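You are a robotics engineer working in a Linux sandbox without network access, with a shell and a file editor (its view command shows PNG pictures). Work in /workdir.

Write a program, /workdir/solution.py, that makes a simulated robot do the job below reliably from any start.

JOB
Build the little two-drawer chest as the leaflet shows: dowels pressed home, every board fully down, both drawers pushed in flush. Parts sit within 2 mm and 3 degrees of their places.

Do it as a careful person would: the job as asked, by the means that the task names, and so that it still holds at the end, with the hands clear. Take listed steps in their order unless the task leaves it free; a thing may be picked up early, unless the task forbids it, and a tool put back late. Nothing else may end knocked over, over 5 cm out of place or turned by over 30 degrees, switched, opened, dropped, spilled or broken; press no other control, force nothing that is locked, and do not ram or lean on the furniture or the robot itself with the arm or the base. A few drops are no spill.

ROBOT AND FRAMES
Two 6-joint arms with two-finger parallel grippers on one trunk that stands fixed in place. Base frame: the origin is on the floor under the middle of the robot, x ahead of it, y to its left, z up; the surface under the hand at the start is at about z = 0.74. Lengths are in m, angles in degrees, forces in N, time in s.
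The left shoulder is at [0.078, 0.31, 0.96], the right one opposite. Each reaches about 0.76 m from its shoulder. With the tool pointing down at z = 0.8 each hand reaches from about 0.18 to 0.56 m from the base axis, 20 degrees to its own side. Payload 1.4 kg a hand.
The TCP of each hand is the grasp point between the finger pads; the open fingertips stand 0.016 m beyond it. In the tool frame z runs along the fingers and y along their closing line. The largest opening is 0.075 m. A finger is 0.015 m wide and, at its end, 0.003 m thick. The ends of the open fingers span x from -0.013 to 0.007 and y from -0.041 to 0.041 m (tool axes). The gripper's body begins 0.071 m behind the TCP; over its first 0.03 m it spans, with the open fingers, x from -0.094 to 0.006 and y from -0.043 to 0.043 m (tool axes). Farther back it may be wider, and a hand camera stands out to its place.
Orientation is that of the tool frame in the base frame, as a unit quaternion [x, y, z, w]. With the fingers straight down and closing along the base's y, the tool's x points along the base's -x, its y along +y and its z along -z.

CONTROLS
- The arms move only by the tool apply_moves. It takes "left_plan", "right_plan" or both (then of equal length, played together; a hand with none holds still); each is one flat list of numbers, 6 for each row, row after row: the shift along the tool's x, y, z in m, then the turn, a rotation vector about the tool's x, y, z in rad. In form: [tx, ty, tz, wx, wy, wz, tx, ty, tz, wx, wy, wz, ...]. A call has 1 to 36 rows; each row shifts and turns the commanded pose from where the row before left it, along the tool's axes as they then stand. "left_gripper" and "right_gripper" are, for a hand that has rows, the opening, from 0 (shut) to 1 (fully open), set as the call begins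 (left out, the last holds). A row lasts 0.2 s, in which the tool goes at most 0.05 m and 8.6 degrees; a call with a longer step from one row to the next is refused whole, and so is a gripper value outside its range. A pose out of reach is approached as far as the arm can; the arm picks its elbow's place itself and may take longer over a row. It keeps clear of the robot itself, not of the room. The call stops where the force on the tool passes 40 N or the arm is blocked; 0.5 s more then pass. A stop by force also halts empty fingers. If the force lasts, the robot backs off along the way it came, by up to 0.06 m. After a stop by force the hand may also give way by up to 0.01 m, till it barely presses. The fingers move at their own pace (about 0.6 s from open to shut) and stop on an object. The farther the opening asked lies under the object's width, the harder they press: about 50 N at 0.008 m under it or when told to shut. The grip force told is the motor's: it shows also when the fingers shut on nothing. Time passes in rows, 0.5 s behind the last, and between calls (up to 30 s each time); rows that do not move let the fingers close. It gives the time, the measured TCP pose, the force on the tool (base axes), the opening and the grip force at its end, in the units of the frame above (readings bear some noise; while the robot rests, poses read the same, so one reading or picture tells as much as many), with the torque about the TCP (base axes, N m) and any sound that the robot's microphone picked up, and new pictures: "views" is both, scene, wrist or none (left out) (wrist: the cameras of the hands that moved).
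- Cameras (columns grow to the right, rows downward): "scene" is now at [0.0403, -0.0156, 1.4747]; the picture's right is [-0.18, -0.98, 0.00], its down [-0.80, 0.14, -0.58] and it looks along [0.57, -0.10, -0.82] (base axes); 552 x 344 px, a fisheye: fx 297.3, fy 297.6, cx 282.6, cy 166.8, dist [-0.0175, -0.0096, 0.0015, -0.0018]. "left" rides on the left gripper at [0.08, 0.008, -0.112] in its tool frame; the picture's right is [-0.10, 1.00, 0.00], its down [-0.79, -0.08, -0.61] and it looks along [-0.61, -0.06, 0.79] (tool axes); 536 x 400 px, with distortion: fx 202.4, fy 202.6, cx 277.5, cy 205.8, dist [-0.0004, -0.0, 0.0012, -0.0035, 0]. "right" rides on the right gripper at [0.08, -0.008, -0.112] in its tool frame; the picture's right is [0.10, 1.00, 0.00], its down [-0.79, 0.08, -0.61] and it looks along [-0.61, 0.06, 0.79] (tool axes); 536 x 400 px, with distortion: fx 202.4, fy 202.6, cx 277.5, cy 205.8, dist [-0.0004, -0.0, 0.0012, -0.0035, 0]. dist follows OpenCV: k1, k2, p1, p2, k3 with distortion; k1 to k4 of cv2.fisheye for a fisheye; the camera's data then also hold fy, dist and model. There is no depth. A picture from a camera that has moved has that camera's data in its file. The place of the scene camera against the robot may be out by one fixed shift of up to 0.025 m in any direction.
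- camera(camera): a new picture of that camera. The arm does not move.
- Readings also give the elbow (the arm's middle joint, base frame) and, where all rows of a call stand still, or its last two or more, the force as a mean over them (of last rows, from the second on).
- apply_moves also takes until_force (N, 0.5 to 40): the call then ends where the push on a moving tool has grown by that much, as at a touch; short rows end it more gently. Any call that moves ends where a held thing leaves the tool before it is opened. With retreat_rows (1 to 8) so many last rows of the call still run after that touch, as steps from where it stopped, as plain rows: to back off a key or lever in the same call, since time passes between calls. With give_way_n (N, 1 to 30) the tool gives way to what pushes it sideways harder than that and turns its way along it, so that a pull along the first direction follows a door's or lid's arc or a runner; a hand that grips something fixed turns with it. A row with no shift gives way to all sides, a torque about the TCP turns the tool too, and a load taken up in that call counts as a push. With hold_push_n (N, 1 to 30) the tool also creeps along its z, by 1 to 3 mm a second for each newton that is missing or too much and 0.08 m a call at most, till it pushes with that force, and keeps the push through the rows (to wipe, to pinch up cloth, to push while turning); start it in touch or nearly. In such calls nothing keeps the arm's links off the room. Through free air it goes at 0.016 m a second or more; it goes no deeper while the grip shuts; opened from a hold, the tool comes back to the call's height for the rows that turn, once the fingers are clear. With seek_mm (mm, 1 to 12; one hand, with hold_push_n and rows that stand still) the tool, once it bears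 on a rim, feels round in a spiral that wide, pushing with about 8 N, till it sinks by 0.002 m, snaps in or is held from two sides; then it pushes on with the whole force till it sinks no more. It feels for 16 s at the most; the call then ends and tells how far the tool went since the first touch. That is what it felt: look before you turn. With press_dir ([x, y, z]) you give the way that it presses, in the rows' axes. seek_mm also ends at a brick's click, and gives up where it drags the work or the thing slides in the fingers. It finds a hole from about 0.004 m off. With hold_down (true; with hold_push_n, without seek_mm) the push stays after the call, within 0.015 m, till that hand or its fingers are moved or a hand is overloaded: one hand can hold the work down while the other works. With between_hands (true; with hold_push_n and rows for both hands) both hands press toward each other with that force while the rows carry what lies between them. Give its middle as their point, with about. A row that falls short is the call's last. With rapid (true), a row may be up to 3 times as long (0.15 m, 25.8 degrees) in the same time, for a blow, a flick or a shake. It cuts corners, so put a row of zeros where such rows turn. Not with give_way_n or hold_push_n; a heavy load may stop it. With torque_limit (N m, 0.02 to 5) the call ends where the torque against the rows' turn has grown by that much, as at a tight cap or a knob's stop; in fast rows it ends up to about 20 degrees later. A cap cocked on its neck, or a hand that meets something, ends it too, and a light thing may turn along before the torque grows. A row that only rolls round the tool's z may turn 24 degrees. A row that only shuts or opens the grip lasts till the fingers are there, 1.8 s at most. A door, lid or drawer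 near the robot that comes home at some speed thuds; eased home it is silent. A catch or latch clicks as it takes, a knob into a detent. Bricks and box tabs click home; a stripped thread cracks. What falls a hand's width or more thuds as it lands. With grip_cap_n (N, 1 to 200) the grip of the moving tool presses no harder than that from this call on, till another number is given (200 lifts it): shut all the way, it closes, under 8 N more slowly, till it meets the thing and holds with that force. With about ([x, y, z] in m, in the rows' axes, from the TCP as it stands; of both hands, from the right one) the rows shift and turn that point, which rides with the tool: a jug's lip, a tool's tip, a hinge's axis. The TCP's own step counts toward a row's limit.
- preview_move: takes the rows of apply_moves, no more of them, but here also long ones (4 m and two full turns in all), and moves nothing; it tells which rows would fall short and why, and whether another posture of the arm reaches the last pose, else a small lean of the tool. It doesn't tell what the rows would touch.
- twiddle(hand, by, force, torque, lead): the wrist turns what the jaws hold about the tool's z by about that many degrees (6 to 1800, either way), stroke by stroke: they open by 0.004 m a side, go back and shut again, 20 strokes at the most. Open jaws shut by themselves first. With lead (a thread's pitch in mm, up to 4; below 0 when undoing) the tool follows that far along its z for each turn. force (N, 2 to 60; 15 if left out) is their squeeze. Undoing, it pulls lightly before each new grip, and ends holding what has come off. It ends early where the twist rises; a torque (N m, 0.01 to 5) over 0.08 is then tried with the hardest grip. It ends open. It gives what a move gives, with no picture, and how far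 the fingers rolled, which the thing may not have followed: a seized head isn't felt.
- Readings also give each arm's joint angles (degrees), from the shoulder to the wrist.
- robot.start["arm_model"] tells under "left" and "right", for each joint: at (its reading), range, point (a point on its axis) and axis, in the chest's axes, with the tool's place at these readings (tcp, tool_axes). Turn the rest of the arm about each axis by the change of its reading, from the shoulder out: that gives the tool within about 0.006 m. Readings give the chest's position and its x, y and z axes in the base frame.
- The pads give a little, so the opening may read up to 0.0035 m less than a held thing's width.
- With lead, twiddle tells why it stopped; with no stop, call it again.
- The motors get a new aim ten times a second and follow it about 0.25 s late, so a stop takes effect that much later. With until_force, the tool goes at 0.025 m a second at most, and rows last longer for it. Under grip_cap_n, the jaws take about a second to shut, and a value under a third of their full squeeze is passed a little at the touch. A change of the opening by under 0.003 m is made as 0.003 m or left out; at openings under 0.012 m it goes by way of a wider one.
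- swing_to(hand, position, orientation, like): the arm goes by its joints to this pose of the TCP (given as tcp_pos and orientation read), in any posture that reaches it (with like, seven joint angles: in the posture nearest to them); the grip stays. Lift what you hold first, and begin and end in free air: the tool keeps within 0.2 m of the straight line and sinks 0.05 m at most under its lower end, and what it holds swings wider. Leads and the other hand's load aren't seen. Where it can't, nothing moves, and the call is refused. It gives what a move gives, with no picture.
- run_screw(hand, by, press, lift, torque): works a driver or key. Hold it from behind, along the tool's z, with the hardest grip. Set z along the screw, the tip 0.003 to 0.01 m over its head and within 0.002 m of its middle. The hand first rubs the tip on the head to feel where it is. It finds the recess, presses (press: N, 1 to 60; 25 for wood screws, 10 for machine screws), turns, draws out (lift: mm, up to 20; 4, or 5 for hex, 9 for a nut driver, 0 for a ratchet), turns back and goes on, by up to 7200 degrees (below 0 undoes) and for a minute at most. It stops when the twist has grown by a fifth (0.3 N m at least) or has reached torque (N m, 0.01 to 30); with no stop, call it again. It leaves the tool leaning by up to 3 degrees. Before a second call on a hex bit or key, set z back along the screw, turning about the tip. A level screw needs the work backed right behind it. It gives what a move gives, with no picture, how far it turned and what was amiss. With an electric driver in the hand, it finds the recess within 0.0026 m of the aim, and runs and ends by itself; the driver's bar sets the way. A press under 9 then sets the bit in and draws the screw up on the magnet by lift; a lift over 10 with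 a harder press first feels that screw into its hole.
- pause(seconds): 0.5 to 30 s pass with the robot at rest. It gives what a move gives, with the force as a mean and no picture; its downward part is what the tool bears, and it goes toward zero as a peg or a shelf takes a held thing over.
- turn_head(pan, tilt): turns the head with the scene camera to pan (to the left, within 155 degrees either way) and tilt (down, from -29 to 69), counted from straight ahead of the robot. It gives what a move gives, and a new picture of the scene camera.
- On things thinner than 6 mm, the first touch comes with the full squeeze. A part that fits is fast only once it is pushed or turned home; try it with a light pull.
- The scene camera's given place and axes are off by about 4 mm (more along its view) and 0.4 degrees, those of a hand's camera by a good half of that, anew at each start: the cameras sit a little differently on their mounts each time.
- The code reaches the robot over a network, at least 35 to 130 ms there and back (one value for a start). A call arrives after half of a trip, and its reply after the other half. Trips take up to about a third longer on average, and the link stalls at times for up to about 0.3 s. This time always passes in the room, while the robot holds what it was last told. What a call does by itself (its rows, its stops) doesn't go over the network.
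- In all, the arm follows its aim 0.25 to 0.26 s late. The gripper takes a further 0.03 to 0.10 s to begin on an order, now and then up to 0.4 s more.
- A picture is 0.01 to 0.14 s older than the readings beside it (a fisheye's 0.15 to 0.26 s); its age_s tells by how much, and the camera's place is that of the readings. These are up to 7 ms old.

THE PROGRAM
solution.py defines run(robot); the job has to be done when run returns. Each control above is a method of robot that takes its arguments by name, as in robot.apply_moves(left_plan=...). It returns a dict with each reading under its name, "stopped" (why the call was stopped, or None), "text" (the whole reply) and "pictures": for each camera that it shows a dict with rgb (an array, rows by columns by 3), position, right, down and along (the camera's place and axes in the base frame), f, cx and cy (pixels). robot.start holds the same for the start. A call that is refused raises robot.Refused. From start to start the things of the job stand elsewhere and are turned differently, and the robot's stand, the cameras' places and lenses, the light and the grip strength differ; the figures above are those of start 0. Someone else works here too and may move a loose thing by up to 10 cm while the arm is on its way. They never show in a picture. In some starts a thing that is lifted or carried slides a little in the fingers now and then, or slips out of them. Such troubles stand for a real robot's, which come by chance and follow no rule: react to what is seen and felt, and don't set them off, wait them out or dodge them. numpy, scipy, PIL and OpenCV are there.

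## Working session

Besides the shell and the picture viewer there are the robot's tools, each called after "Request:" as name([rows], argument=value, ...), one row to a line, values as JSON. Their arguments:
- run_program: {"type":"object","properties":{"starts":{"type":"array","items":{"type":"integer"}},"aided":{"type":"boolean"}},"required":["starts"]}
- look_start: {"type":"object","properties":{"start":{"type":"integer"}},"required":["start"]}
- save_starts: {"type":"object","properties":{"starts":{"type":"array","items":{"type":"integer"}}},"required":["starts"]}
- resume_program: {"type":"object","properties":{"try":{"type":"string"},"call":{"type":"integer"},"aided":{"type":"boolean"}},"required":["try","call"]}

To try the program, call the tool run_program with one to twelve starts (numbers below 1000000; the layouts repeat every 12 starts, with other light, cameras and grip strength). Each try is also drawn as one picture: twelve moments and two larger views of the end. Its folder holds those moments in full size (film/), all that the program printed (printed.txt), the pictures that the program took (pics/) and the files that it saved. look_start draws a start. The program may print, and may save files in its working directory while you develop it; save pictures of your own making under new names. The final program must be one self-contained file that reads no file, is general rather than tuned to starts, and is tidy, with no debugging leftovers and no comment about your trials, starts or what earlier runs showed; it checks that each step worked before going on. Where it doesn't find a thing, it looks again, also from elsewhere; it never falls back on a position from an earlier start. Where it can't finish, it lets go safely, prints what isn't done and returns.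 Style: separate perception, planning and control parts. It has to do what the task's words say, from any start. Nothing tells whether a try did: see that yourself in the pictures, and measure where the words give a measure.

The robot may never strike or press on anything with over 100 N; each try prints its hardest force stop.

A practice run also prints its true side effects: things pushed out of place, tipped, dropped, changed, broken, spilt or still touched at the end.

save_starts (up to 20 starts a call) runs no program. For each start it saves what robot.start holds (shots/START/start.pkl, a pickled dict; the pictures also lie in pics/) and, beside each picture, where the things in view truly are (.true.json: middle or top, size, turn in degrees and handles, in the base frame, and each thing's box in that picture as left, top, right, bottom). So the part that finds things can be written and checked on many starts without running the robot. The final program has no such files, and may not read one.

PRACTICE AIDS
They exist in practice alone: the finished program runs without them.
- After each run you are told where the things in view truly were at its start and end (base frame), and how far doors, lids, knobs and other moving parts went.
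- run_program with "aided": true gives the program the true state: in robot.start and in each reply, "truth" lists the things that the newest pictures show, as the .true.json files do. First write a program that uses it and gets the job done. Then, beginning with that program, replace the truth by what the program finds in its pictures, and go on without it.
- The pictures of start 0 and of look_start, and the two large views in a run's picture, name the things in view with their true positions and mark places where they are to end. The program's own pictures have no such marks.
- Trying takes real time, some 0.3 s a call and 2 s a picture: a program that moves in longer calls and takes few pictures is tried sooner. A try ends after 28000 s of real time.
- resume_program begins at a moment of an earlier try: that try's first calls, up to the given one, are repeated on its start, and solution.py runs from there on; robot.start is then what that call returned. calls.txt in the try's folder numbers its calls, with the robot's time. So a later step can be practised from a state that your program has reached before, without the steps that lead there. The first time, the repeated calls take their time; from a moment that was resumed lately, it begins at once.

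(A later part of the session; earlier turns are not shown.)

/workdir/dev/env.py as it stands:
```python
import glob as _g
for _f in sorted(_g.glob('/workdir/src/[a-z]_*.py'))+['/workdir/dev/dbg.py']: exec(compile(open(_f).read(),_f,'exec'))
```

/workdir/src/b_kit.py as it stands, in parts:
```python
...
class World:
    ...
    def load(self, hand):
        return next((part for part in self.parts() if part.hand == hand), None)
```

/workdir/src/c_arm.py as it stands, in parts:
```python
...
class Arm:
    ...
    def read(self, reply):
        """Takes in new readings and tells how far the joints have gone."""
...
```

Request:
run_program(starts=[51,58,59,53,49,54], aided=true)

```text
start 51: the program ran to its end; ended at 123 s after 56 calls; force stops 0; side effects: none; picture: runs/024_start51/film.png
truly, at the start (base frame, m): chest plinth middle [0.6, 0.041, 0.757], turned -90.0 degrees; chest side middle [0.516, 0.32, 0.791], turned -90.0 degrees; chest partition middle [0.509, 0.226, 0.791], turned -90.0 degrees; chest side middle [0.516, 0.273, 0.791], turned -90.0 degrees; hardboard back middle [0.516, 0.363, 0.786], turned 0.0 degrees; chest top middle [0.415, 0.041, 0.794], turned -90.0 degrees; trinket drawer middle [0.447, -0.275, 0.785], turned -91.0 degrees; trinket drawer middle [0.601, -0.239, 0.785], turned -90.0 degrees; fluted dowel middle [0.508, -0.168, 0.753], turned -148.0 degrees; fluted dowel middle [0.457, -0.179, 0.753], turned -43.0 degrees; fluted dowel middle [0.396, -0.113, 0.753], turned 98.0 degrees; blue work board middle [0.515, 0.041, 0.757], turned -90.0 degrees; folded teal t-shirt middle [0.51, -0.483, 0.771], turned -89.0 degrees; folded teal t-shirt middle [0.519, -0.478, 0.75], turned -91.0 degrees
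truly, at the end (base frame, m): chest plinth middle [0.483, 0.038, 0.757], turned -91.0 degrees; chest side middle [0.402, 0.318, 0.791], turned -91.0 degrees; chest partition middle [0.394, 0.224, 0.791], turned -91.0 degrees; chest side middle [0.402, 0.271, 0.791], turned -91.0 degrees; hardboard back middle [0.403, 0.361, 0.786], turned -1.0 degrees; chest top middle [0.299, 0.04, 0.794], turned -91.0 degrees; trinket drawer middle [0.328, -0.276, 0.785], turned -92.0 degrees; trinket drawer middle [0.483, -0.242, 0.785], turned -91.0 degrees; fluted dowel middle [0.391, -0.169, 0.753], turned -148.0 degrees; fluted dowel middle [0.575, -0.108, 0.753], turned 164.0 degrees; fluted dowel middle [0.533, -0.14, 0.753], turned 42.0 degrees; fluted dowel middle [0.341, -0.182, 0.753], turned -44.0 degrees; fluted dowel middle [0.4, 0.015, 0.753], turned 6.0 degrees; blue work board middle [0.398, 0.039, 0.757], turned -91.0 degrees; purple t-shirt middle [0.529, 0.558, 0.773], its own corners (two of the hem, then the upper outer ends) [[0.551, 0.501, 0.741], [0.504, 0.551, 0.741], [0.539, 0.663, 0.744], [0.565, 0.586, 0.741]], the middle of its top edge [0.559, 0.57, 0.802], 18% lying open; folded teal t-shirt middle [0.51, -0.483, 0.771], turned -89.0 degrees
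FAILED draw_board_near ^^^^^^^^^^^^^^^^^^^^^^^^^^^^^^^^^^^^^^^^^^^^^^^^^^^^^^^^
  File "solution.py", line 1510, in send
    raise Trouble(fault)
<run_path>.Trouble: left hand out of reach, approached as far as the arm can

calls 56 t 123.3 cpu 8

start 58: the program ran to its end; ended at 110 s after 50 calls; force stops 0; side effects: none; picture: runs/024_start58/film.png
truly, at the start (base frame, m): chest plinth middle [0.585, -0.05, 0.757], turned -90.0 degrees; chest side middle [0.5, 0.229, 0.791], turned -90.0 degrees; chest partition middle [0.493, 0.135, 0.791], turned -90.0 degrees; chest side middle [0.5, 0.182, 0.791], turned -90.0 degrees; hardboard back middle [0.5, 0.272, 0.786], turned 0.0 degrees; chest top middle [0.4, -0.05, 0.794], turned -90.0 degrees; trinket drawer middle [0.397, -0.354, 0.785], turned -157.0 degrees; trinket drawer middle [0.687, -0.346, 0.785], turned -104.0 degrees; fluted dowel middle [0.416, -0.201, 0.753], turned -71.0 degrees; fluted dowel middle [0.44, -0.228, 0.767], turned -90.0 degrees; fluted dowel middle [0.557, -0.292, 0.753], turned -79.0 degrees; fluted dowel middle [0.707, -0.133, 0.744], turned -21.0 degrees; purple t-shirt middle [0.529, 0.457, 0.773], its own corners (two of the hem, then the upper outer ends) [[0.551, 0.401, 0.741], [0.504, 0.451, 0.741], [0.54, 0.563, 0.744], [0.565, 0.485, 0.741]], the middle of its top edge [0.559, 0.47, 0.802], 18% lying open; folded teal t-shirt middle [0.51, -0.583, 0.771], turned -89.0 degrees; folded teal t-shirt middle [0.518, -0.578, 0.75], turned -91.0 degrees
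truly, at the end (base frame, m): chest plinth middle [0.494, -0.05, 0.757], turned -90.0 degrees; chest side middle [0.41, 0.229, 0.791], turned -90.0 degrees; chest partition middle [0.403, 0.135, 0.791], turned -90.0 degrees; chest side middle [0.41, 0.182, 0.791], turned -90.0 degrees; hardboard back middle [0.41, 0.272, 0.786], turned 0.0 degrees; chest top middle [0.309, -0.049, 0.794], turned -90.0 degrees; trinket drawer middle [0.305, -0.353, 0.785], turned -158.0 degrees; trinket drawer middle [0.603, -0.345, 0.784], turned -107.0 degrees; fluted dowel middle [0.325, -0.202, 0.753], turned -72.0 degrees; fluted dowel middle [0.348, -0.227, 0.767], turned -90.0 degrees; fluted dowel middle [0.407, -0.279, 0.753], turned -57.0 degrees; fluted dowel middle [0.465, -0.292, 0.753], turned -79.0 degrees; fluted dowel middle [0.707, -0.133, 0.744], turned -21.0 degrees; blue work board middle [0.409, -0.05, 0.757], turned -90.0 degrees; purple t-shirt middle [0.529, 0.457, 0.773], its own corners (two of the hem, then the upper outer ends) [[0.551, 0.401, 0.741], [0.504, 0.451, 0.741], [0.54, 0.563, 0.744], [0.565, 0.485, 0.741]], the middle of its top edge [0.559, 0.47, 0.802], 18% lying open; folded teal t-shirt middle [0.51, -0.583, 0.771], turned -89.0 degrees
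FAILED draw_board_near ^^^^^^^^^^^^^^^^^^^^^^^^^^^^^^^^^^^^^^^^^^^^^^^^^^^^^^^^
  File "solution.py", line 1510, in send
    raise Trouble(fault)
<run_path>.Trouble: left hand out of reach, approached as far as the arm can

calls 50 t 109.8 cpu 7

start 59: the program ran to its end; ended at 115 s after 54 calls; force stops 0; side effects: none; picture: runs/024_start59/film.png
truly, at the start (base frame, m): chest plinth middle [0.635, -0.05, 0.757], turned -90.0 degrees; chest side middle [0.55, 0.229, 0.791], turned -90.0 degrees; chest partition middle [0.543, 0.135, 0.791], turned -90.0 degrees; chest side middle [0.55, 0.182, 0.791], turned -90.0 degrees; hardboard back middle [0.55, 0.272, 0.786], turned 0.0 degrees; chest top middle [0.45, -0.05, 0.794], turned -90.0 degrees; trinket drawer middle [0.424, -0.351, 0.785], turned -138.0 degrees; trinket drawer middle [0.642, -0.362, 0.785], turned -101.0 degrees; fluted dowel middle [0.703, -0.229, 0.753], turned -54.0 degrees; fluted dowel middle [0.45, -0.205, 0.753], turned 82.0 degrees; fluted dowel middle [0.743, -0.127, 0.744], turned 2.0 degrees; purple t-shirt middle [0.579, 0.458, 0.773], its own corners (two of the hem, then the upper outer ends) [[0.601, 0.401, 0.741], [0.554, 0.451, 0.741], [0.589, 0.563, 0.744], [0.615, 0.486, 0.741]], the middle of its top edge [0.609, 0.47, 0.802], 18% lying open; folded teal t-shirt middle [0.56, -0.583, 0.771], turned -89.0 degrees; folded teal t-shirt middle [0.569, -0.578, 0.75], turned -91.0 degrees
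truly, at the end (base frame, m): chest plinth middle [0.482, -0.052, 0.757], turned -91.0 degrees; chest side middle [0.401, 0.228, 0.791], turned -91.0 degrees; chest partition middle [0.393, 0.134, 0.791], turned -91.0 degrees; chest side middle [0.4, 0.181, 0.791], turned -91.0 degrees; hardboard back middle [0.402, 0.271, 0.786], turned -1.0 degrees; chest top middle [0.297, -0.049, 0.794], turned -91.0 degrees; trinket drawer middle [0.267, -0.351, 0.785], turned -139.0 degrees; trinket drawer middle [0.484, -0.365, 0.785], turned -101.0 degrees; fluted dowel middle [0.397, -0.256, 0.753], turned 55.0 degrees; fluted dowel middle [0.396, -0.134, 0.753], turned 72.0 degrees; fluted dowel middle [0.549, -0.236, 0.753], turned -55.0 degrees; fluted dowel middle [0.743, -0.127, 0.744], turned 2.0 degrees; fluted dowel middle [0.402, -0.202, 0.753], turned 69.0 degrees; blue work board middle [0.397, -0.051, 0.757], turned -91.0 degrees; purple t-shirt middle [0.579, 0.458, 0.773], its own corners (two of the hem, then the upper outer ends) [[0.601, 0.401, 0.741], [0.554, 0.451, 0.741], [0.589, 0.563, 0.744], [0.615, 0.486, 0.741]], the middle of its top edge [0.609, 0.47, 0.802], 18% lying open; folded teal t-shirt middle [0.56, -0.583, 0.771], turned -89.0 degrees
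FAILED draw_board_near ^^^^^^^^^^^^^^^^^^^^^^^^^^^^^^^^^^^^^^^^^^^^^^^^^^^^^^^^
  File "solution.py", line 1510, in send
    raise Trouble(fault)
<run_path>.Trouble: left hand out of reach, approached as far as the arm can

calls 54 t 115.2 cpu 8

start 53: the program ran to its end; ended at 2752 s after 901 calls; force stops 0; side effects: none; picture: runs/024_start53/film.png
truly, at the start (base frame, m): chest plinth middle [0.597, 0.155, 0.757], turned -91.0 degrees; chest side middle [0.518, 0.436, 0.791], turned -91.0 degrees; chest partition middle [0.51, 0.342, 0.791], turned -91.0 degrees; chest side middle [0.517, 0.389, 0.791], turned -91.0 degrees; hardboard back middle [0.519, 0.479, 0.786], turned -1.0 degrees; chest top middle [0.412, 0.159, 0.794], turned -91.0 degrees; trinket drawer middle [0.421, -0.121, 0.785], turned -91.0 degrees; trinket drawer middle [0.613, -0.173, 0.785], turned -96.0 degrees; fluted dowel middle [0.408, -0.019, 0.767], turned -91.0 degrees; fluted dowel middle [0.487, -0.048, 0.753], turned 76.0 degrees; fluted dowel middle [0.585, -0.045, 0.753], turned 76.0 degrees; fluted dowel middle [0.497, 0.025, 0.753], turned 10.0 degrees; blue work board middle [0.512, 0.157, 0.757], turned -91.0 degrees; folded teal t-shirt middle [0.51, -0.383, 0.771], turned -89.0 degrees; folded teal t-shirt middle [0.518, -0.378, 0.75], turned -91.0 degrees
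truly, at the end (base frame, m): chest plinth middle [0.462, 0.155, 0.757], turned -91.0 degrees; chest side middle [0.382, 0.436, 0.791], turned -91.0 degrees; chest partition middle [0.374, 0.342, 0.791], turned -91.0 degrees; chest side middle [0.381, 0.389, 0.791], turned -91.0 degrees; hardboard back middle [0.383, 0.479, 0.786], turned -1.0 degrees; chest top middle [0.278, 0.158, 0.794], turned -91.0 degrees; trinket drawer middle [0.288, -0.122, 0.785], turned -91.0 degrees; trinket drawer middle [0.481, -0.173, 0.785], turned -96.0 degrees; fluted dowel middle [0.418, 0.028, 0.77], turned 88.0 degrees; fluted dowel middle [0.368, 0.072, 0.753], turned 0.0 degrees; folded teal t-shirt middle [0.518, -0.378, 0.75], turned -91.0 degrees; folded teal t-shirt middle [0.51, -0.383, 0.771], turned -89.0 degrees; blue work board middle [0.377, 0.157, 0.757], turned -91.0 degrees; purple t-shirt middle [0.529, 0.657, 0.773], its own corners (two of the hem, then the upper outer ends) [[0.551, 0.601, 0.741], [0.504, 0.651, 0.741], [0.54, 0.763, 0.744], [0.565, 0.685, 0.741]], the middle of its top edge [0.559, 0.67, 0.802], 18% lying open; chest leaflet middle [0.838, 0.135, 0.873], turned -89.0 degrees
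draw_board_near 49 115; FAILED set_dowels ^^^^^^^^^^^^^^^^^^^^^^^^^^^^^^^^^^^^^^^^^^^^^^^^^^^^^^^^^^^^^^
  File "solution.py", line 2278, in persist
    raise Trouble('the step makes no headway')
<run_path>.Trouble: the step makes no headway

calls 901 t 2751.6 cpu 340

start 49: the program ran to its end; ended at 114 s after 50 calls; force stops 0; side effects: none; picture: runs/024_start49/film.png
truly, at the start (base frame, m): chest plinth middle [0.585, 0.1, 0.757], turned -90.0 degrees; chest side middle [0.5, 0.379, 0.791], turned -90.0 degrees; chest partition middle [0.494, 0.285, 0.791], turned -90.0 degrees; chest side middle [0.5, 0.332, 0.791], turned -90.0 degrees; hardboard back middle [0.5, 0.422, 0.786], turned 0.0 degrees; chest top middle [0.4, 0.1, 0.794], turned -90.0 degrees; trinket drawer middle [0.415, -0.18, 0.785], turned -90.0 degrees; trinket drawer middle [0.56, -0.184, 0.785], turned 174.0 degrees; fluted dowel middle [0.445, -0.107, 0.753], turned 38.0 degrees; fluted dowel middle [0.377, -0.053, 0.753], turned 71.0 degrees; fluted dowel middle [0.698, 0.02, 0.744], turned 135.0 degrees; fluted dowel middle [0.385, -0.107, 0.753], turned -83.0 degrees; blue work board middle [0.5, 0.1, 0.757], turned -90.0 degrees; folded teal t-shirt middle [0.51, -0.433, 0.771], turned -89.0 degrees; folded teal t-shirt middle [0.518, -0.428, 0.75], turned -91.0 degrees
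truly, at the end (base frame, m): chest plinth middle [0.459, 0.096, 0.757], turned -90.0 degrees; chest side middle [0.377, 0.376, 0.791], turned -90.0 degrees; chest partition middle [0.369, 0.282, 0.791], turned -90.0 degrees; chest side middle [0.376, 0.329, 0.791], turned -90.0 degrees; hardboard back middle [0.377, 0.419, 0.786], turned 0.0 degrees; chest top middle [0.274, 0.097, 0.794], turned -90.0 degrees; trinket drawer middle [0.287, -0.183, 0.785], turned -90.0 degrees; trinket drawer middle [0.432, -0.188, 0.785], turned 173.0 degrees; fluted dowel middle [0.317, -0.11, 0.753], turned -142.0 degrees; fluted dowel middle [0.698, 0.02, 0.744], turned 135.0 degrees; fluted dowel middle [0.375, 0.065, 0.753], turned 81.0 degrees; blue work board middle [0.374, 0.097, 0.757], turned -90.0 degrees; purple t-shirt middle [0.529, 0.607, 0.773], its own corners (two of the hem, then the upper outer ends) [[0.551, 0.551, 0.741], [0.504, 0.601, 0.741], [0.54, 0.713, 0.744], [0.565, 0.635, 0.741]], the middle of its top edge [0.559, 0.62, 0.802], 18% lying open; folded teal t-shirt middle [0.51, -0.433, 0.771], turned -89.0 degrees; folded teal t-shirt middle [0.518, -0.428, 0.75], turned -91.0 degrees
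FAILED draw_board_near ^^^^^^^^^^^^^^^^^^^^^^^^^^^^^^^^^^^^^^^^^^^^^^^^^^^^^^^^
  File "solution.py", line 1510, in send
    raise Trouble(fault)
<run_path>.Trouble: left hand out of reach, approached as far as the arm can

calls 50 t 113.9 cpu 7

start 54: the program ran to its end; ended at 120 s after 52 calls; force stops 0; side effects: none; picture: runs/024_start54/film.png
truly, at the start (base frame, m): chest plinth middle [0.588, -0.048, 0.757], turned -92.0 degrees; chest side middle [0.512, 0.234, 0.791], turned -92.0 degrees; chest partition middle [0.503, 0.14, 0.791], turned -92.0 degrees; chest side middle [0.511, 0.187, 0.791], turned -92.0 degrees; hardboard back middle [0.514, 0.277, 0.786], turned -2.0 degrees; chest top middle [0.403, -0.041, 0.794], turned -92.0 degrees; trinket drawer middle [0.401, -0.335, 0.785], turned -156.0 degrees; trinket drawer middle [0.58, -0.328, 0.785], turned -92.0 degrees; fluted dowel middle [0.42, -0.194, 0.753], turned 112.0 degrees; fluted dowel middle [0.537, -0.196, 0.753], turned 50.0 degrees; fluted dowel middle [0.682, -0.267, 0.75], turned -33.0 degrees; purple t-shirt middle [0.529, 0.457, 0.773], its own corners (two of the hem, then the upper outer ends) [[0.551, 0.401, 0.741], [0.504, 0.451, 0.741], [0.54, 0.563, 0.744], [0.565, 0.485, 0.741]], the middle of its top edge [0.559, 0.47, 0.802], 18% lying open; blue work board middle [0.503, -0.045, 0.757], turned -92.0 degrees
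truly, at the end (base frame, m): chest plinth middle [0.472, -0.049, 0.757], turned -92.0 degrees; chest side middle [0.399, 0.233, 0.791], turned -92.0 degrees; chest partition middle [0.389, 0.139, 0.791], turned -92.0 degrees; chest side middle [0.397, 0.186, 0.791], turned -92.0 degrees; hardboard back middle [0.401, 0.276, 0.786], turned -2.0 degrees; chest top middle [0.288, -0.042, 0.794], turned -92.0 degrees; trinket drawer middle [0.285, -0.335, 0.785], turned -156.0 degrees; trinket drawer middle [0.464, -0.329, 0.785], turned -92.0 degrees; fluted dowel middle [0.374, -0.153, 0.753], turned 3.0 degrees; fluted dowel middle [0.305, -0.196, 0.753], turned -69.0 degrees; fluted dowel middle [0.384, -0.069, 0.753], turned -50.0 degrees; fluted dowel middle [0.423, -0.195, 0.753], turned 50.0 degrees; fluted dowel middle [0.686, -0.238, 0.744], turned 68.0 degrees; blue work board middle [0.388, -0.046, 0.757], turned -92.0 degrees; purple t-shirt middle [0.529, 0.457, 0.773], its own corners (two of the hem, then the upper outer ends) [[0.551, 0.401, 0.741], [0.504, 0.451, 0.741], [0.54, 0.563, 0.744], [0.565, 0.485, 0.741]], the middle of its top edge [0.559, 0.47, 0.802], 18% lying open; folded teal t-shirt middle [0.51, -0.583, 0.771], turned -89.0 degrees
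FAILED draw_board_near ^^^^^^^^^^^^^^^^^^^^^^^^^^^^^^^^^^^^^^^^^^^^^^^^^^^^^^^^
  File "solution.py", line 1510, in send
    raise Trouble(fault)
<run_path>.Trouble: left hand out of reach, approached as far as the arm can

calls 52 t 119.6 cpu 8
```

```bash
cd /workdir; tail -22 runs/024_start51/log.txt | cut -c1-260; python3 - <<'E'
exec(open('dev/env.py').read())
for run in ('024_start51','024_start58','024_start49','024_start59','024_start54'):
    L=pickle.load(open(f'runs/{run}/log.pkl','rb'))
    for i,(n,k,r) in enumerate(L):
        if any('out of reach' in x for x in r):
            print(run,i,n,{a:(len(b)//6 if 'plan' in a else b) for a,b in k.items()},{a:b for a,b in r.items() if 'reach' in a or a=='stopped'},L[i-1][2]['left_joint angles'],r['left_joint angles'],r['left_tcp_pos'])
E
```

```text
[52 116s] fingers r 41.0 40.8 tip [12.8, -177.9, 4.5]
[55 122s] look l [(167, 187)] unseen []
[56 123s] look r [(215, 251)] unseen []
[56 123s] Traceback (most recent call last):
  File "solution.py", line 2425, in stages
    (getattr(job,name) if isinstance(name,str) else lambda:name(job))(); name=getattr(name,'__name__',name); keep(job,name); print(name,P.n,round(P.t),end='; ')
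    ~~~~~~~~~~~~~~~~~~~~~~~~~~~~~~~~~~~~~~~~~~~~~~~~~~~~~~~~~~~~~~~~~^^
  File "solution.py", line 2296, in draw_board_near
    self.bench.slide_board(shifted(self.origin, [-min(self.origin[0, 3] - WORK_DISTANCE, LONGEST_PULL), 0, 0]))
    ~~~~~~~~~~~~~~~~~~~~~~^^^^^^^^^^^^^^^^^^^^^^^^^^^^^^^^^^^^^^^^^^^^^^^^^^^^^^^^^^^^^^^^^^^^^^^^^^^^^^^^^^^^^
  File "solution.py", line 1925, in slide_board
    self.rig.follow({hand: self.rig.course(hand, shifted(moved @ first[hand], -rest * way), force=way * 4 * (stride == 0))
    ~~~~~~~~~~~~~~~^^^^^^^^^^^^^^^^^^^^^^^^^^^^^^^^^^^^^^^^^^^^^^^^^^^^^^^^^^^^^^^^^^^^^^^^^^^^^^^^^^^^^^^^^^^^^^^^^^^^^^^
                     for hand in HANDS}, 0.006)
                     ^^^^^^^^^^^^^^^^^^^^^^^^^^
  File "solution.py", line 1527, in follow
    self.send({hand: path[first:first + 37] for hand, path in joints.items()}, opening)
    ~~~~~~~~~^^^^^^^^^^^^^^^^^^^^^^^^^^^^^^^^^^^^^^^^^^^^^^^^^^^^^^^^^^^^^^^^^^^^^^^^^^
  File "solution.py", line 1510, in send
    raise Trouble(fault)
<run_path>.Trouble: left hand out of reach, approached as far as the arm can

024_start51 47 apply_moves {'left_plan': 8, 'right_plan': 8} {'stopped': None, 'left hand out of reach, approached as far as the arm can': "row 3 (row 3: the arm would meet the robot's body; short by 0.006 m and 0.0 degrees)"} [-15.4, 11.1, 0.0, 146.7, 0.2, 83.9, -16.4] [-15.5, 10.9, 0.0, 146.9, 0.6, 83.9, -16.7] [0.3191, 0.3666, 0.776]
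024_start58 41 apply_moves {'left_plan': 11, 'right_plan': 11} {'stopped': None, 'left hand out of reach, approached as far as the arm can': "row 5 (row 5: the arm would meet the robot's body; short by 0.006 m and 0.0 degrees)"} [5.8, 10.2, 0.0, 146.7, -3.2, 91.7, 9.1] [6.4, 7.0, 0.0, 150.8, -4.4, 91.9, 9.3] [0.3272, 0.2683, 0.7836]
024_start49 41 apply_moves {'left_plan': 4, 'right_plan': 4} {'stopped': None, 'left hand out of reach, approached as far as the arm can': "row 2 (row 2: the arm would meet the robot's body; short by 0.004 m and 0.0 degrees)"} [-28.7, 16.1, 0.0, 140.2, 9.9, 78.3, -25.6] [-28.8, 16.1, 0.0, 140.2, 10.0, 78.3, -25.6] [0.2997, 0.4143, 0.7702]
024_start59 45 apply_moves {'left_plan': 10, 'right_plan': 10} {'stopped': None, 'left hand out of reach, approached as far as the arm can': "row 6 (row 6: the arm would meet the robot's body; short by 0.005 m and 0.0 degrees)"} [6.2, 11.8, 0.0, 146.0, -2.8, 91.5, 6.7] [6.4, 8.0, 0.0, 150.9, -3.6, 91.5, 6.4] [0.3202, 0.2699, 0.7782]
024_start54 43 apply_moves {'left_plan': 5, 'right_plan': 5} {'stopped': None, 'left hand out of reach, approached as far as the arm can': "row 2 (row 2: the arm would meet the robot's body; short by 0.005 m and 0.0 degrees)"} [6.3, 10.1, 0.0, 148.8, -1.0, 92.7, 2.7] [6.3, 10.1, 0.0, 148.8, -1.0, 92.8, 2.7] [0.3191, 0.2775, 0.7738]
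```

```bash
cd /workdir; grep -v "look\|settle" runs/024_start53/log.txt | cut -c1-230 | head -150
```

```text
[30 77s] fingers l 0.0 16.4 tip [-75.8, 322.1, 7.3]
[38 93s] fingers r 0.0 29.9 tip [11.8, -178.4, 3.6]
[44 106s] fingers l 27.0 27.4 tip [-76.8, 321.8, 8.1]
[45 107s] fingers r 41.0 40.9 tip [11.5, -178.6, 4.1]
[49 115s] checkpoint draw_board_near
[58 146s] dowels [([-8.1, -84.7, 4.0], [-7.5, -84.6, 4.0]), ([77.7, -200.3, 3.4], [77.5, -200.2, 4.0]), ([-8.0, -131.0, 2.5], [-7.7, -131.6, 4.0]), ([179.5, -142.7, 3.7], [180.5, -142.4, 4.0]), ([-20.1, -205.7, 3.4], [-20.4, -204.
[58 146s] == pick [-26.1, -192.1, 16.0] [-20.4, -204.9, 4.0] left -0.2 False known 6 empty 6
[60 153s] == pick [-8.1, -84.7, 4.0] [-7.7, -131.6, 4.0] left -0.4 True known 5 empty 6
[62 158s] == pick [-100.0, -178.2, 17.5] [-99.9, -178.3, 18.0] left 0.0 False known 5 empty 6
[70 175s] fingers l 0.0 6.5 tip [-99.2, -177.4, 17.0]
[72 178s] == insert ('left', [-1.1, -0.0, 14.9], [0.22, -0.0, 0.97], 16.0) (115, 0)
[79 195s]   ! {'stopped': 'stopped in row 8 (left hand): it sank and bears again, or is held from two sides; the commanded pose is now the measured one', 'the left tool went since the first touch': [0.0002, -0.0001, -0.008], 'hear
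[79 195s] press l (22,) True [-1.41  0.7   8.57] [113.7, 1.4, 18.8] [([114.5, 1.1, 20.1], [-34.5, -176.5, -0.1])]
[79 195s] == drive ('left', [-1.1, -0.0, 14.9], [0.22, -0.0, 0.97], 16.0) (115, 0) True
[82 198s] fingers l 20.0 20.5 tip [114.1, 1.4, 19.8]
[84 201s] == pick [-7.6, -131.8, 3.7] [-7.7, -131.6, 4.0] left -0.4 True known 4 empty 5
[102 226s] fingers l 0.0 28.6 tip [-10.6, -129.4, 0.5]
[104 229s] == lay_out ('left', [-3.0, 0.0, 11.8], [-0.03, 1.0, -0.02], 30.0)
[109 242s] fingers l 38.6 38.7 tip [-90.4, -87.2, 41.2]
[111 245s] == pick [-90.5, -88.8, 43.7] [-90.5, -89.1, 44.0] left -0.2 False known 4 empty 5
[118 261s] fingers l 0.0 6.5 tip [-81.6, -89.4, 40.7]
[120 264s] == hand_over ('left', [9.3, 0.0, 11.3], [0.99, -0.0, -0.15], 11.5)
[140 300s] fingers r 0.0 6.5 tip [43.8, -56.3, 107.7]
[141 301s] fingers l 20.0 20.3 tip [50.3, -50.8, 99.9]
[145 312s] == insert ('right', [-0.4, -0.1, 15.5], [0.22, -0.0, 0.98], 15.5) (43, -127.5)
[156 332s]   ! {'stopped': 'stopped in row 8 (right hand): it sank and bears again, or is held from two sides; the commanded pose is now the measured one', 'the right tool went since the first touch': [0.0001, 0.0018, -0.0102], 'h
[156 332s] press r (22,) True [-0.14 -0.38  9.72] [41.0, -127.5, 20.7] [([41.3, -127.3, 21.2], [68.2, -166.2, -0.1])]
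[156 332s] == drive ('right', [-0.4, -0.1, 15.5], [0.22, -0.0, 0.98], 15.5) (43, -127.5) True
[159 336s] fingers r 20.0 20.3 tip [41.7, -127.0, 21.8]
[161 338s] == pick [179.3, -142.6, 3.3] [180.5, -141.4, 4.0] left -0.7 True known 3 empty 4
[181 378s] fingers l 0.0 28.6 tip [183.5, -144.2, 3.6]
[183 380s] == lay_out ('left', [3.3, -0.0, 15.7], [0.02, 1.0, 0.0], 30.0)
[188 392s] fingers l 38.6 38.7 tip [-120.8, -93.6, 44.6]
[190 394s] == pick [-120.6, -88.3, 44.0] [-120.5, -88.6, 44.0] left -0.2 True known 3 empty 4
[197 411s] fingers l 0.0 6.7 tip [-125.2, -84.4, 40.6]
[199 414s] == lay_out ('left', [-2.6, -0.1, 11.8], [-0.99, 0.01, -0.13], 24.0)
[205 424s] fingers l 16.7 16.6 tip [-94.7, -88.6, 41.5]
[207 427s] == pick [-90.8, -87.8, 44.4] [-90.5, -88.1, 44.0] right -0.3 False known 3 empty 4
[210 441s] == pick [77.3, -200.2, 3.9] [77.5, -200.2, 4.0] left -3.1 True known 2 empty 4
[217 463s] fingers l 0.0 29.0 tip [77.3, -205.8, 1.8]
[219 466s] == lay_out ('left', [5.5, 0.7, 10.9], [-0.1, 0.99, -0.05], 30.0)
[224 476s] fingers l 39.0 38.7 tip [-92.3, -103.2, 44.8]
[226 479s] == pick [-90.7, -97.2, 44.8] [-90.3, -98.1, 44.0] right -0.2 False known 2 empty 4
[229 494s] == pick [-20.9, -205.3, 4.0] [-20.4, -204.9, 4.0] left -3.3 True known 1 empty 4
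[248 530s] fingers l 0.0 28.8 tip [-18.9, -212.8, 5.4]
[250 533s] == lay_out ('left', [6.0, 0.4, 11.5], [-0.09, 1.0, -0.03], 30.0)
[255 543s] fingers l 38.8 38.9 tip [-85.8, -101.3, 46.5]
[263 562s] dowels [([-86.2, -94.6, 43.7], [-86.4, -95.0, 44.0]), ([-9.5, -84.9, 3.1], [43.2, -127.7, 21.0]), ([-87.4, -62.8, 42.8], [-87.9, -63.0, 44.0]), ([-84.4, -103.1, 42.7], [-84.2, -103.0, 44.0])]
[263 562s] == pick [-9.5, -84.9, 3.1] [43.2, -127.7, 21.0] left -0.5 True known 4 empty 4
[265 569s] == pick [-87.5, -62.7, 43.4] [-87.9, -63.0, 44.0] right -3.3 False known 3 empty 4
[283 646s] dowels [([-86.3, -94.8, 44.7], [-87.9, -63.0, 44.0]), ([-84.6, -103.0, 44.1], [-87.9, -63.0, 44.0]), ([-8.0, -84.4, 4.1], [-7.5, -84.6, 4.0])]
[283 646s] == pick [-84.6, -103.0, 44.1] [-87.9, -63.0, 44.0] left -0.3 True known 3 empty 4
[285 651s] == pick [-87.4, -62.9, 44.5] [-87.9, -63.0, 44.0] right -0.2 False known 4 empty 4
[291 682s] dowels [([-86.3, -94.7, 44.6], [-86.4, -95.0, 44.0]), ([-84.1, -102.0, 45.6], [-84.2, -103.0, 44.0]), ([-8.1, -84.6, 3.8], [-7.5, -84.6, 4.0]), ([-87.9, -63.5, 44.1], [-87.9, -63.0, 44.0])]
[291 682s] == pick [-87.9, -63.5, 44.1] [-87.9, -63.0, 44.0] right -0.2 False known 4 empty 4
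[298 716s] == recover
[300 720s] fingers l 48.9 48.8 tip [217.2, -145.1, 34.1]
[302 722s] fingers r 27.5 27.4 tip [-83.0, -690.0, 205.0]
[311 741s] dowels [([-86.4, -94.2, 44.2], [-86.4, -95.0, 44.0]), ([-84.0, -102.1, 45.6], [-84.2, -103.0, 44.0]), ([-8.2, -84.8, 3.9], [-7.5, -84.6, 4.0]), ([-87.9, -63.4, 44.5], [-87.9, -63.0, 44.0]), ([-101.0, -62.5, 44.1], [-87.
[311 741s] == pick [-101.0, -62.5, 44.1] [-87.9, -63.0, 44.0] right -0.2 False known 5 empty 4
[315 758s] == nudge [-84.0, -102.1, 45.6] [-84.2, -103.0, 44.0] left -0.3 known 4 empty 4
[326 791s] dowels [([-8.3, -84.9, 3.9], [-7.5, -84.6, 4.0]), ([-87.8, -63.1, 44.6], [-87.0, -60.0, 44.0]), ([-87.6, -84.8, 43.8], [-87.5, -85.0, 44.0]), ([-86.4, -78.1, 44.5], [-86.8, -72.0, 44.0]), ([-71.9, -84.8, 43.8], [-87.5, 
[326 791s] == nudge [-71.9, -84.8, 43.8] [-87.5, -85.0, 44.0] left -7.5 known 6 empty 4
[349 851s] dowels [([-8.0, -84.9, 4.0], [-7.5, -84.6, 4.0]), ([-87.7, -61.2, 43.7], [-7.5, -84.6, 4.0]), ([-78.0, -69.4, 43.8], [-7.5, -84.6, 4.0]), ([-98.9, -71.9, 43.2], [-7.5, -84.6, 4.0])]
[349 851s] == nudge [-98.9, -71.9, 43.2] [-7.5, -84.6, 4.0] right -3.4 known 4 empty 4
[354 877s] dowels [([-8.2, -84.9, 4.3], [-7.5, -84.6, 4.0]), ([-87.4, -60.4, 44.3], [-87.0, -60.0, 44.0]), ([-90.0, -82.7, 43.3], [-89.6, -80.1, 44.0]), ([-88.4, -69.7, 43.1], [-86.8, -69.0, 44.0])]
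[354 877s] == pick [-8.2, -84.9, 4.3] [-7.5, -84.6, 4.0] left -0.4 True known 4 empty 4
[358 893s] dowels [([-87.2, -60.1, 44.4], [-87.0, -60.0, 44.0]), ([-90.3, -81.5, 41.6], [-89.6, -80.1, 44.0]), ([-86.7, -69.9, 43.4], [-86.8, -69.0, 44.0]), ([-8.0, -84.4, 3.3], [-7.5, -84.6, 4.0])]
[358 893s] == pick [-8.0, -84.4, 3.3] [-7.5, -84.6, 4.0] left -0.4 True known 4 empty 4
[370 933s] dowels [([-87.2, -60.1, 44.4], [-87.0, -60.0, 44.0]), ([-90.2, -81.2, 41.5], [-89.6, -80.1, 44.0]), ([-86.8, -69.9, 43.4], [-86.8, -69.0, 44.0])]
[370 933s] == pick [-87.2, -60.1, 44.4] [-87.0, -60.0, 44.0] left -0.4 True known 3 empty 4
[380 953s] fingers l 0.0 28.6 tip [-87.3, -60.8, 41.1]
[382 956s] == lay_out ('left', [0.2, 0.5, 14.0], [-0.01, 1.0, -0.02], 30.0)
[387 965s] fingers l 38.6 38.5 tip [-122.1, -30.0, 42.1]
[389 968s] == pick [-121.0, -29.2, 43.6] [-120.5, -29.6, 44.0] left -0.3 True known 4 empty 4
[400 983s] fingers l 0.0 29.0 tip [-122.6, -27.0, 39.5]
[402 986s] == lay_out ('left', [-4.6, 0.2, 11.7], [-0.01, 1.0, -0.01], 30.0)
[407 994s] fingers l 39.0 39.1 tip [-90.7, -24.3, 40.5]
[409 997s] == pick [-90.4, -27.5, 44.0] [-89.6, -27.1, 44.0] right -0.5 False known 4 empty 4
[415 1028s] dowels [([-89.5, -81.4, 42.3], [-88.6, -80.0, 44.0]), ([-87.3, -69.9, 44.2], [-86.8, -68.0, 44.0]), ([-77.6, -77.9, 43.5], [-88.6, -80.0, 44.0]), ([-8.1, -83.6, 3.7], [-7.5, -84.6, 4.0])]
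[415 1028s] == pick [-77.6, -77.9, 43.5] [-88.6, -80.0, 44.0] right -1.4 True known 4 empty 4
[429 1083s] == recover
[431 1086s] fingers l 49.1 49.0 tip [244.7, 125.1, 50.4]
[433 1088s] fingers r 39.0 39.1 tip [-82.9, -688.2, 204.6]
[436 1096s] dowels [([-87.7, -69.2, 45.0], [-86.8, -68.0, 44.0]), ([-8.1, -84.7, 4.2], [-7.5, -84.6, 4.0]), ([-85.3, -82.6, 43.7], [-88.6, -80.0, 44.0]), ([-90.2, -29.4, 45.1], [-89.6, -27.1, 44.0]), ([-88.4, -21.6, 43.6], [-89.6,
[436 1096s] == pick [-90.2, -29.4, 45.1] [-89.6, -27.1, 44.0] left -0.5 True known 6 empty 4
[446 1123s] fingers l 0.0 6.7 tip [-90.1, -26.8, 40.1]
[448 1126s] == lay_out ('left', [-1.4, 0.0, 11.3], [1.0, -0.0, -0.09], 22.5)
[453 1139s] fingers l 16.7 16.6 tip [-89.0, -0.5, 41.2]
[455 1142s] == pick [-89.2, -0.8, 44.5] [-88.0, -1.0, 44.0] right -0.4 False known 5 empty 4
[458 1157s] == pick [-95.5, -28.3, 44.6] [-88.0, -1.0, 44.0] right -0.8 False known 4 empty 4
[471 1205s] dowels [([-87.8, -68.0, 44.0], [-86.8, -68.0, 44.0]), ([-8.1, -84.8, 4.1], [-7.5, -84.6, 4.0]), ([-87.2, -80.3, 43.0], [-88.6, -80.0, 44.0])]
[471 1205s] == pick [-8.1, -84.8, 4.1] [-7.5, -84.6, 4.0] right -0.4 True known 3 empty 4
[482 1253s] dowels [([-87.7, -67.9, 44.0], [-86.8, -68.0, 44.0]), ([-87.3, -80.1, 43.3], [-88.6, -80.0, 44.0]), ([-9.0, -84.8, 3.4], [-7.5, -84.6, 4.0]), ([-87.8, -0.8, 44.1], [-88.0, -1.0, 44.0])]
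[482 1253s] == pick [-87.8, -0.8, 44.1] [-88.0, -1.0, 44.0] right -0.2 False known 4 empty 4
[494 1309s] dowels [([-87.7, -67.9, 44.0], [-86.8, -68.0, 44.0]), ([-87.5, -80.1, 43.9], [-88.6, -80.0, 44.0]), ([-8.8, -84.3, 3.4], [-7.5, -84.6, 4.0]), ([-89.6, 0.1, 43.4], [-88.0, -1.0, 44.0])]
[494 1309s] == pick [-89.6, 0.1, 43.4] [-88.0, -1.0, 44.0] right -0.2 False known 4 empty 4
[501 1345s] dowels [([-87.7, -67.9, 44.0], [-86.8, -68.0, 44.0]), ([-87.5, -80.1, 43.9], [-88.6, -80.0, 44.0]), ([-8.8, -84.3, 3.4], [-7.5, -84.6, 4.0]), ([40.4, -128.5, 22.6], [43.2, -127.7, 21.0])]
[501 1345s] == pick [40.4, -128.5, 22.6] [43.2, -127.7, 21.0] right -0.2 False known 4 empty 4
[507 1377s] dowels [([-87.7, -67.9, 44.0], [-86.8, -68.0, 44.0]), ([-87.5, -80.0, 44.0], [-88.6, -80.0, 44.0]), ([-9.2, -84.4, 3.1], [-7.5, -84.6, 4.0]), ([-86.3, -84.4, 44.6], [-88.6, -80.0, 44.0])]
[507 1377s] == nudge [-87.5, -80.0, 44.0] [-88.6, -80.0, 44.0] left -1.2 known 4 empty 4
[520 1406s] dowels [([-9.0, -84.7, 3.4], [-7.5, -84.6, 4.0]), ([-95.0, -55.3, 43.9], [-95.1, -55.2, 44.0]), ([-81.2, -53.0, 44.4], [-95.1, -55.2, 44.0])]
[531 1449s] dowels [([-8.3, -84.7, 4.2], [-7.5, -84.6, 4.0]), ([-95.1, -55.3, 43.8], [-95.1, -55.2, 44.0]), ([-81.2, -53.1, 44.6], [-95.1, -55.2, 44.0]), ([-92.3, -18.9, 43.7], [-91.7, -19.1, 44.0]), ([-84.3, -2.0, 44.2], [-88.0, 
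[531 1449s] == pick [-84.3, -2.0, 44.2] [-88.0, -0.0, 44.0] right -0.6 False known 5 empty 4
[534 1465s] == pick [-92.3, -18.9, 43.7] [-91.7, -19.1, 44.0] left -0.2 False known 4 empty 4
[537 1482s] == pick [-88.9, 0.1, 44.2] [-88.0, -0.0, 44.0] right -0.6 False known 5 empty 4
[540 1499s] == pick [-81.2, -53.1, 44.6] [-95.1, -55.2, 44.0] left -0.0 True known 4 empty 4
[543 1516s] == pick [-89.1, -0.2, 44.5] [-88.0, -0.0, 44.0] right -0.5 False known 4 empty 4
[555 1569s] dowels [([-8.4, -84.8, 4.1], [-7.5, -84.6, 4.0]), ([-95.1, -55.4, 43.3], [-95.1, -55.2, 44.0]), ([-92.3, -18.7, 43.5], [-91.7, -19.1, 44.0]), ([-92.2, 0.6, 42.6], [-88.0, -0.0, 44.0])]
[555 1569s] == pick [-92.3, -18.7, 43.5] [-91.7, -19.1, 44.0] left -0.9 True known 4 empty 4
[566 1588s] fingers l 0.0 28.6 tip [-89.9, -18.6, 41.2]
[568 1591s] == lay_out ('left', [-1.5, 0.0, 14.1], [0.02, 1.0, 0.0], 30.0)
[575 1603s] fingers l 38.6 38.7 tip [-120.0, -87.7, 42.1]
[577 1606s] == pick [-120.1, -88.6, 44.5] [-119.5, -89.6, 44.0] left -0.3 True known 4 empty 4
[586 1620s] fingers l 0.0 28.6 tip [-120.3, -85.9, 40.2]
[588 1622s] == lay_out ('left', [-3.5, 0.2, 12.8], [0.01, 1.0, -0.01], 30.0)
[594 1632s] fingers l 38.6 38.7 tip [-119.9, -85.6, 40.7]
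[596 1635s] == pick [-119.6, -88.8, 44.2] [-119.5, -89.6, 44.0] left -0.4 True known 4 empty 4
[607 1651s] fingers l 0.0 28.6 tip [-118.3, -85.8, 39.9]
[609 1654s] == lay_out ('left', [-2.9, 0.2, 11.4], [0.02, 1.0, -0.0], 30.0)
[615 1664s] fingers l 38.6 38.7 tip [-119.2, -87.3, 40.6]
[617 1667s] == pick [-119.4, -90.3, 44.2] [-118.4, -91.6, 44.0] right -0.3 True known 4 empty 4
[629 1716s] dowels [([-8.1, -84.6, 4.3], [43.2, -127.7, 21.0]), ([-95.6, -55.3, 44.3], [-95.0, -56.2, 44.0]), ([-88.8, -0.2, 43.7], [-88.0, -0.0, 44.0]), ([-119.3, -90.8, 44.2], [-118.4, -91.6, 44.0])]
[629 1716s] == pick [-95.6, -55.3, 44.3] [-95.0, -56.2, 44.0] right -0.2 False known 4 empty 4
[635 1748s] == recover
[637 1752s] fingers l 48.7 48.8 tip [195.2, -178.9, 69.7]
[639 1754s] fingers r 28.0 28.1 tip [-84.9, -687.4, 201.7]
[642 1760s] dowels [([-8.1, -84.6, 4.2], [-7.5, -84.6, 4.0]), ([-88.8, -0.2, 43.7], [-88.0, -0.0, 44.0]), ([-119.3, -90.8, 44.2], [-118.4, -91.6, 44.0]), ([17.9, -76.7, 21.3], [-7.5, -84.6, 4.0])]
[642 1760s] == pick [17.9, -76.7, 21.3] [-7.5, -84.6, 4.0] right -0.2 False known 4 empty 4
[652 1803s] == recover
[654 1806s] fingers l 58.8 58.7 tip [233.6, -150.1, 73.7]
[656 1808s] fingers r 28.0 28.1 tip [-85.2, -689.4, 200.2]
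[659 1815s] dowels [([-8.4, -84.7, 4.1], [-7.5, -84.6, 4.0]), ([-88.8, -0.2, 43.6], [-88.0, -0.0, 44.0]), ([-119.2, -90.8, 43.8], [-118.4, -91.6, 44.0]), ([-95.2, -55.5, 44.0], [-95.0, -56.2, 44.0]), ([-109.8, -57.9, 44.1], [-95.0
[659 1815s] == pick [-109.8, -57.9, 44.1] [-95.0, -56.2, 44.0] right -0.2 False known 5 empty 4
[662 1831s] == pick [-119.2, -90.8, 43.8] [-118.4, -91.6, 44.0] left -0.4 True known 4 empty 4
[672 1858s] fingers l 0.0 29.0 tip [-116.3, -90.4, 39.6]
[674 1861s] == lay_out ('left', [-1.8, -0.4, 10.4], [0.06, 1.0, 0.04], 30.0)
[679 1870s] fingers l 39.0 38.9 tip [-88.3, -85.5, 40.7]
[681 1872s] == pick [-88.2, -78.0, 44.2] [-87.7, -78.0, 44.0] right -0.2 False known 4 empty 4
[696 1931s] dowels [([-8.2, -84.5, 4.4], [-7.5, -84.6, 4.0]), ([-88.9, -0.2, 43.7], [-95.1, -55.2, 44.0]), ([-95.3, -55.3, 44.1], [-95.1, -55.2, 44.0]), ([-88.6, -78.0, 43.4], [-87.7, -78.0, 44.0]), ([-76.2, -80.7, 44.2], [-87.7, 
[696 1931s] == pick [-76.2, -80.7, 44.2] [-87.7, -78.0, 44.0] right -0.5 False known 5 empty 4
[701 1954s] == pick [-88.9, -0.2, 43.7] [-88.0, -0.0, 44.0] right -0.2 False known 4 empty 4
[713 2007s] dowels [([-8.2, -84.6, 4.3], [-7.5, -84.6, 4.0]), ([-95.5, -55.6, 43.8], [-95.1, -55.2, 44.0]), ([-88.3, -78.4, 43.3], [-87.7, -78.0, 44.0]), ([-88.4, -0.1, 44.0], [-88.0, -0.0, 44.0])]
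[713 2007s] == pick [-95.5, -55.6, 43.8] [-95.1, -55.2, 44.0] right -0.2 False known 4 empty 4
[719 2039s] dowels [([-8.3, -84.7, 4.3], [-7.5, -84.6, 4.0]), ([-88.3, -78.4, 43.3], [-87.7, -78.0, 44.0]), ([-88.6, -0.1, 44.1], [-88.0, -0.0, 44.0]), ([-95.4, -55.7, 43.9], [-95.1, -55.2, 44.0]), ([-108.5, -57.6, 43.6], [-95.1, 
[719 2039s] == nudge [-108.5, -57.6, 43.6] [-95.1, -55.2, 44.0] left -0.6 known 5 empty 4
[721 2049s] == pick [-8.3, -84.7, 4.3] [43.2, -127.7, 21.0] left -0.5 True known 4 empty 4
[725 2063s] dowels [([-88.0, -78.2, 43.6], [-87.7, -78.0, 44.0]), ([-88.7, 0.1, 44.1], [-88.0, -0.0, 44.0]), ([-95.5, -55.3, 44.0], [-95.1, -55.2, 44.0]), ([-8.4, -85.3, 4.0], [-7.5, -84.6, 4.0])]
[725 2063s] == pick [-88.0, -78.2, 43.6] [-87.7, -78.0, 44.0] right -4.0 False known 4 empty 4
[740 2123s] dowels [([-88.7, 0.1, 44.1], [-88.0, -0.0, 44.0]), ([-95.5, -55.3, 44.0], [-95.1, -55.2, 44.0]), ([-8.2, -84.8, 4.2], [-7.5, -84.6, 4.0]), ([-86.5, -78.6, 44.5], [-87.7, -78.0, 44.0]), ([-87.9, -74.0, 44.6], [-87.7, -7
```

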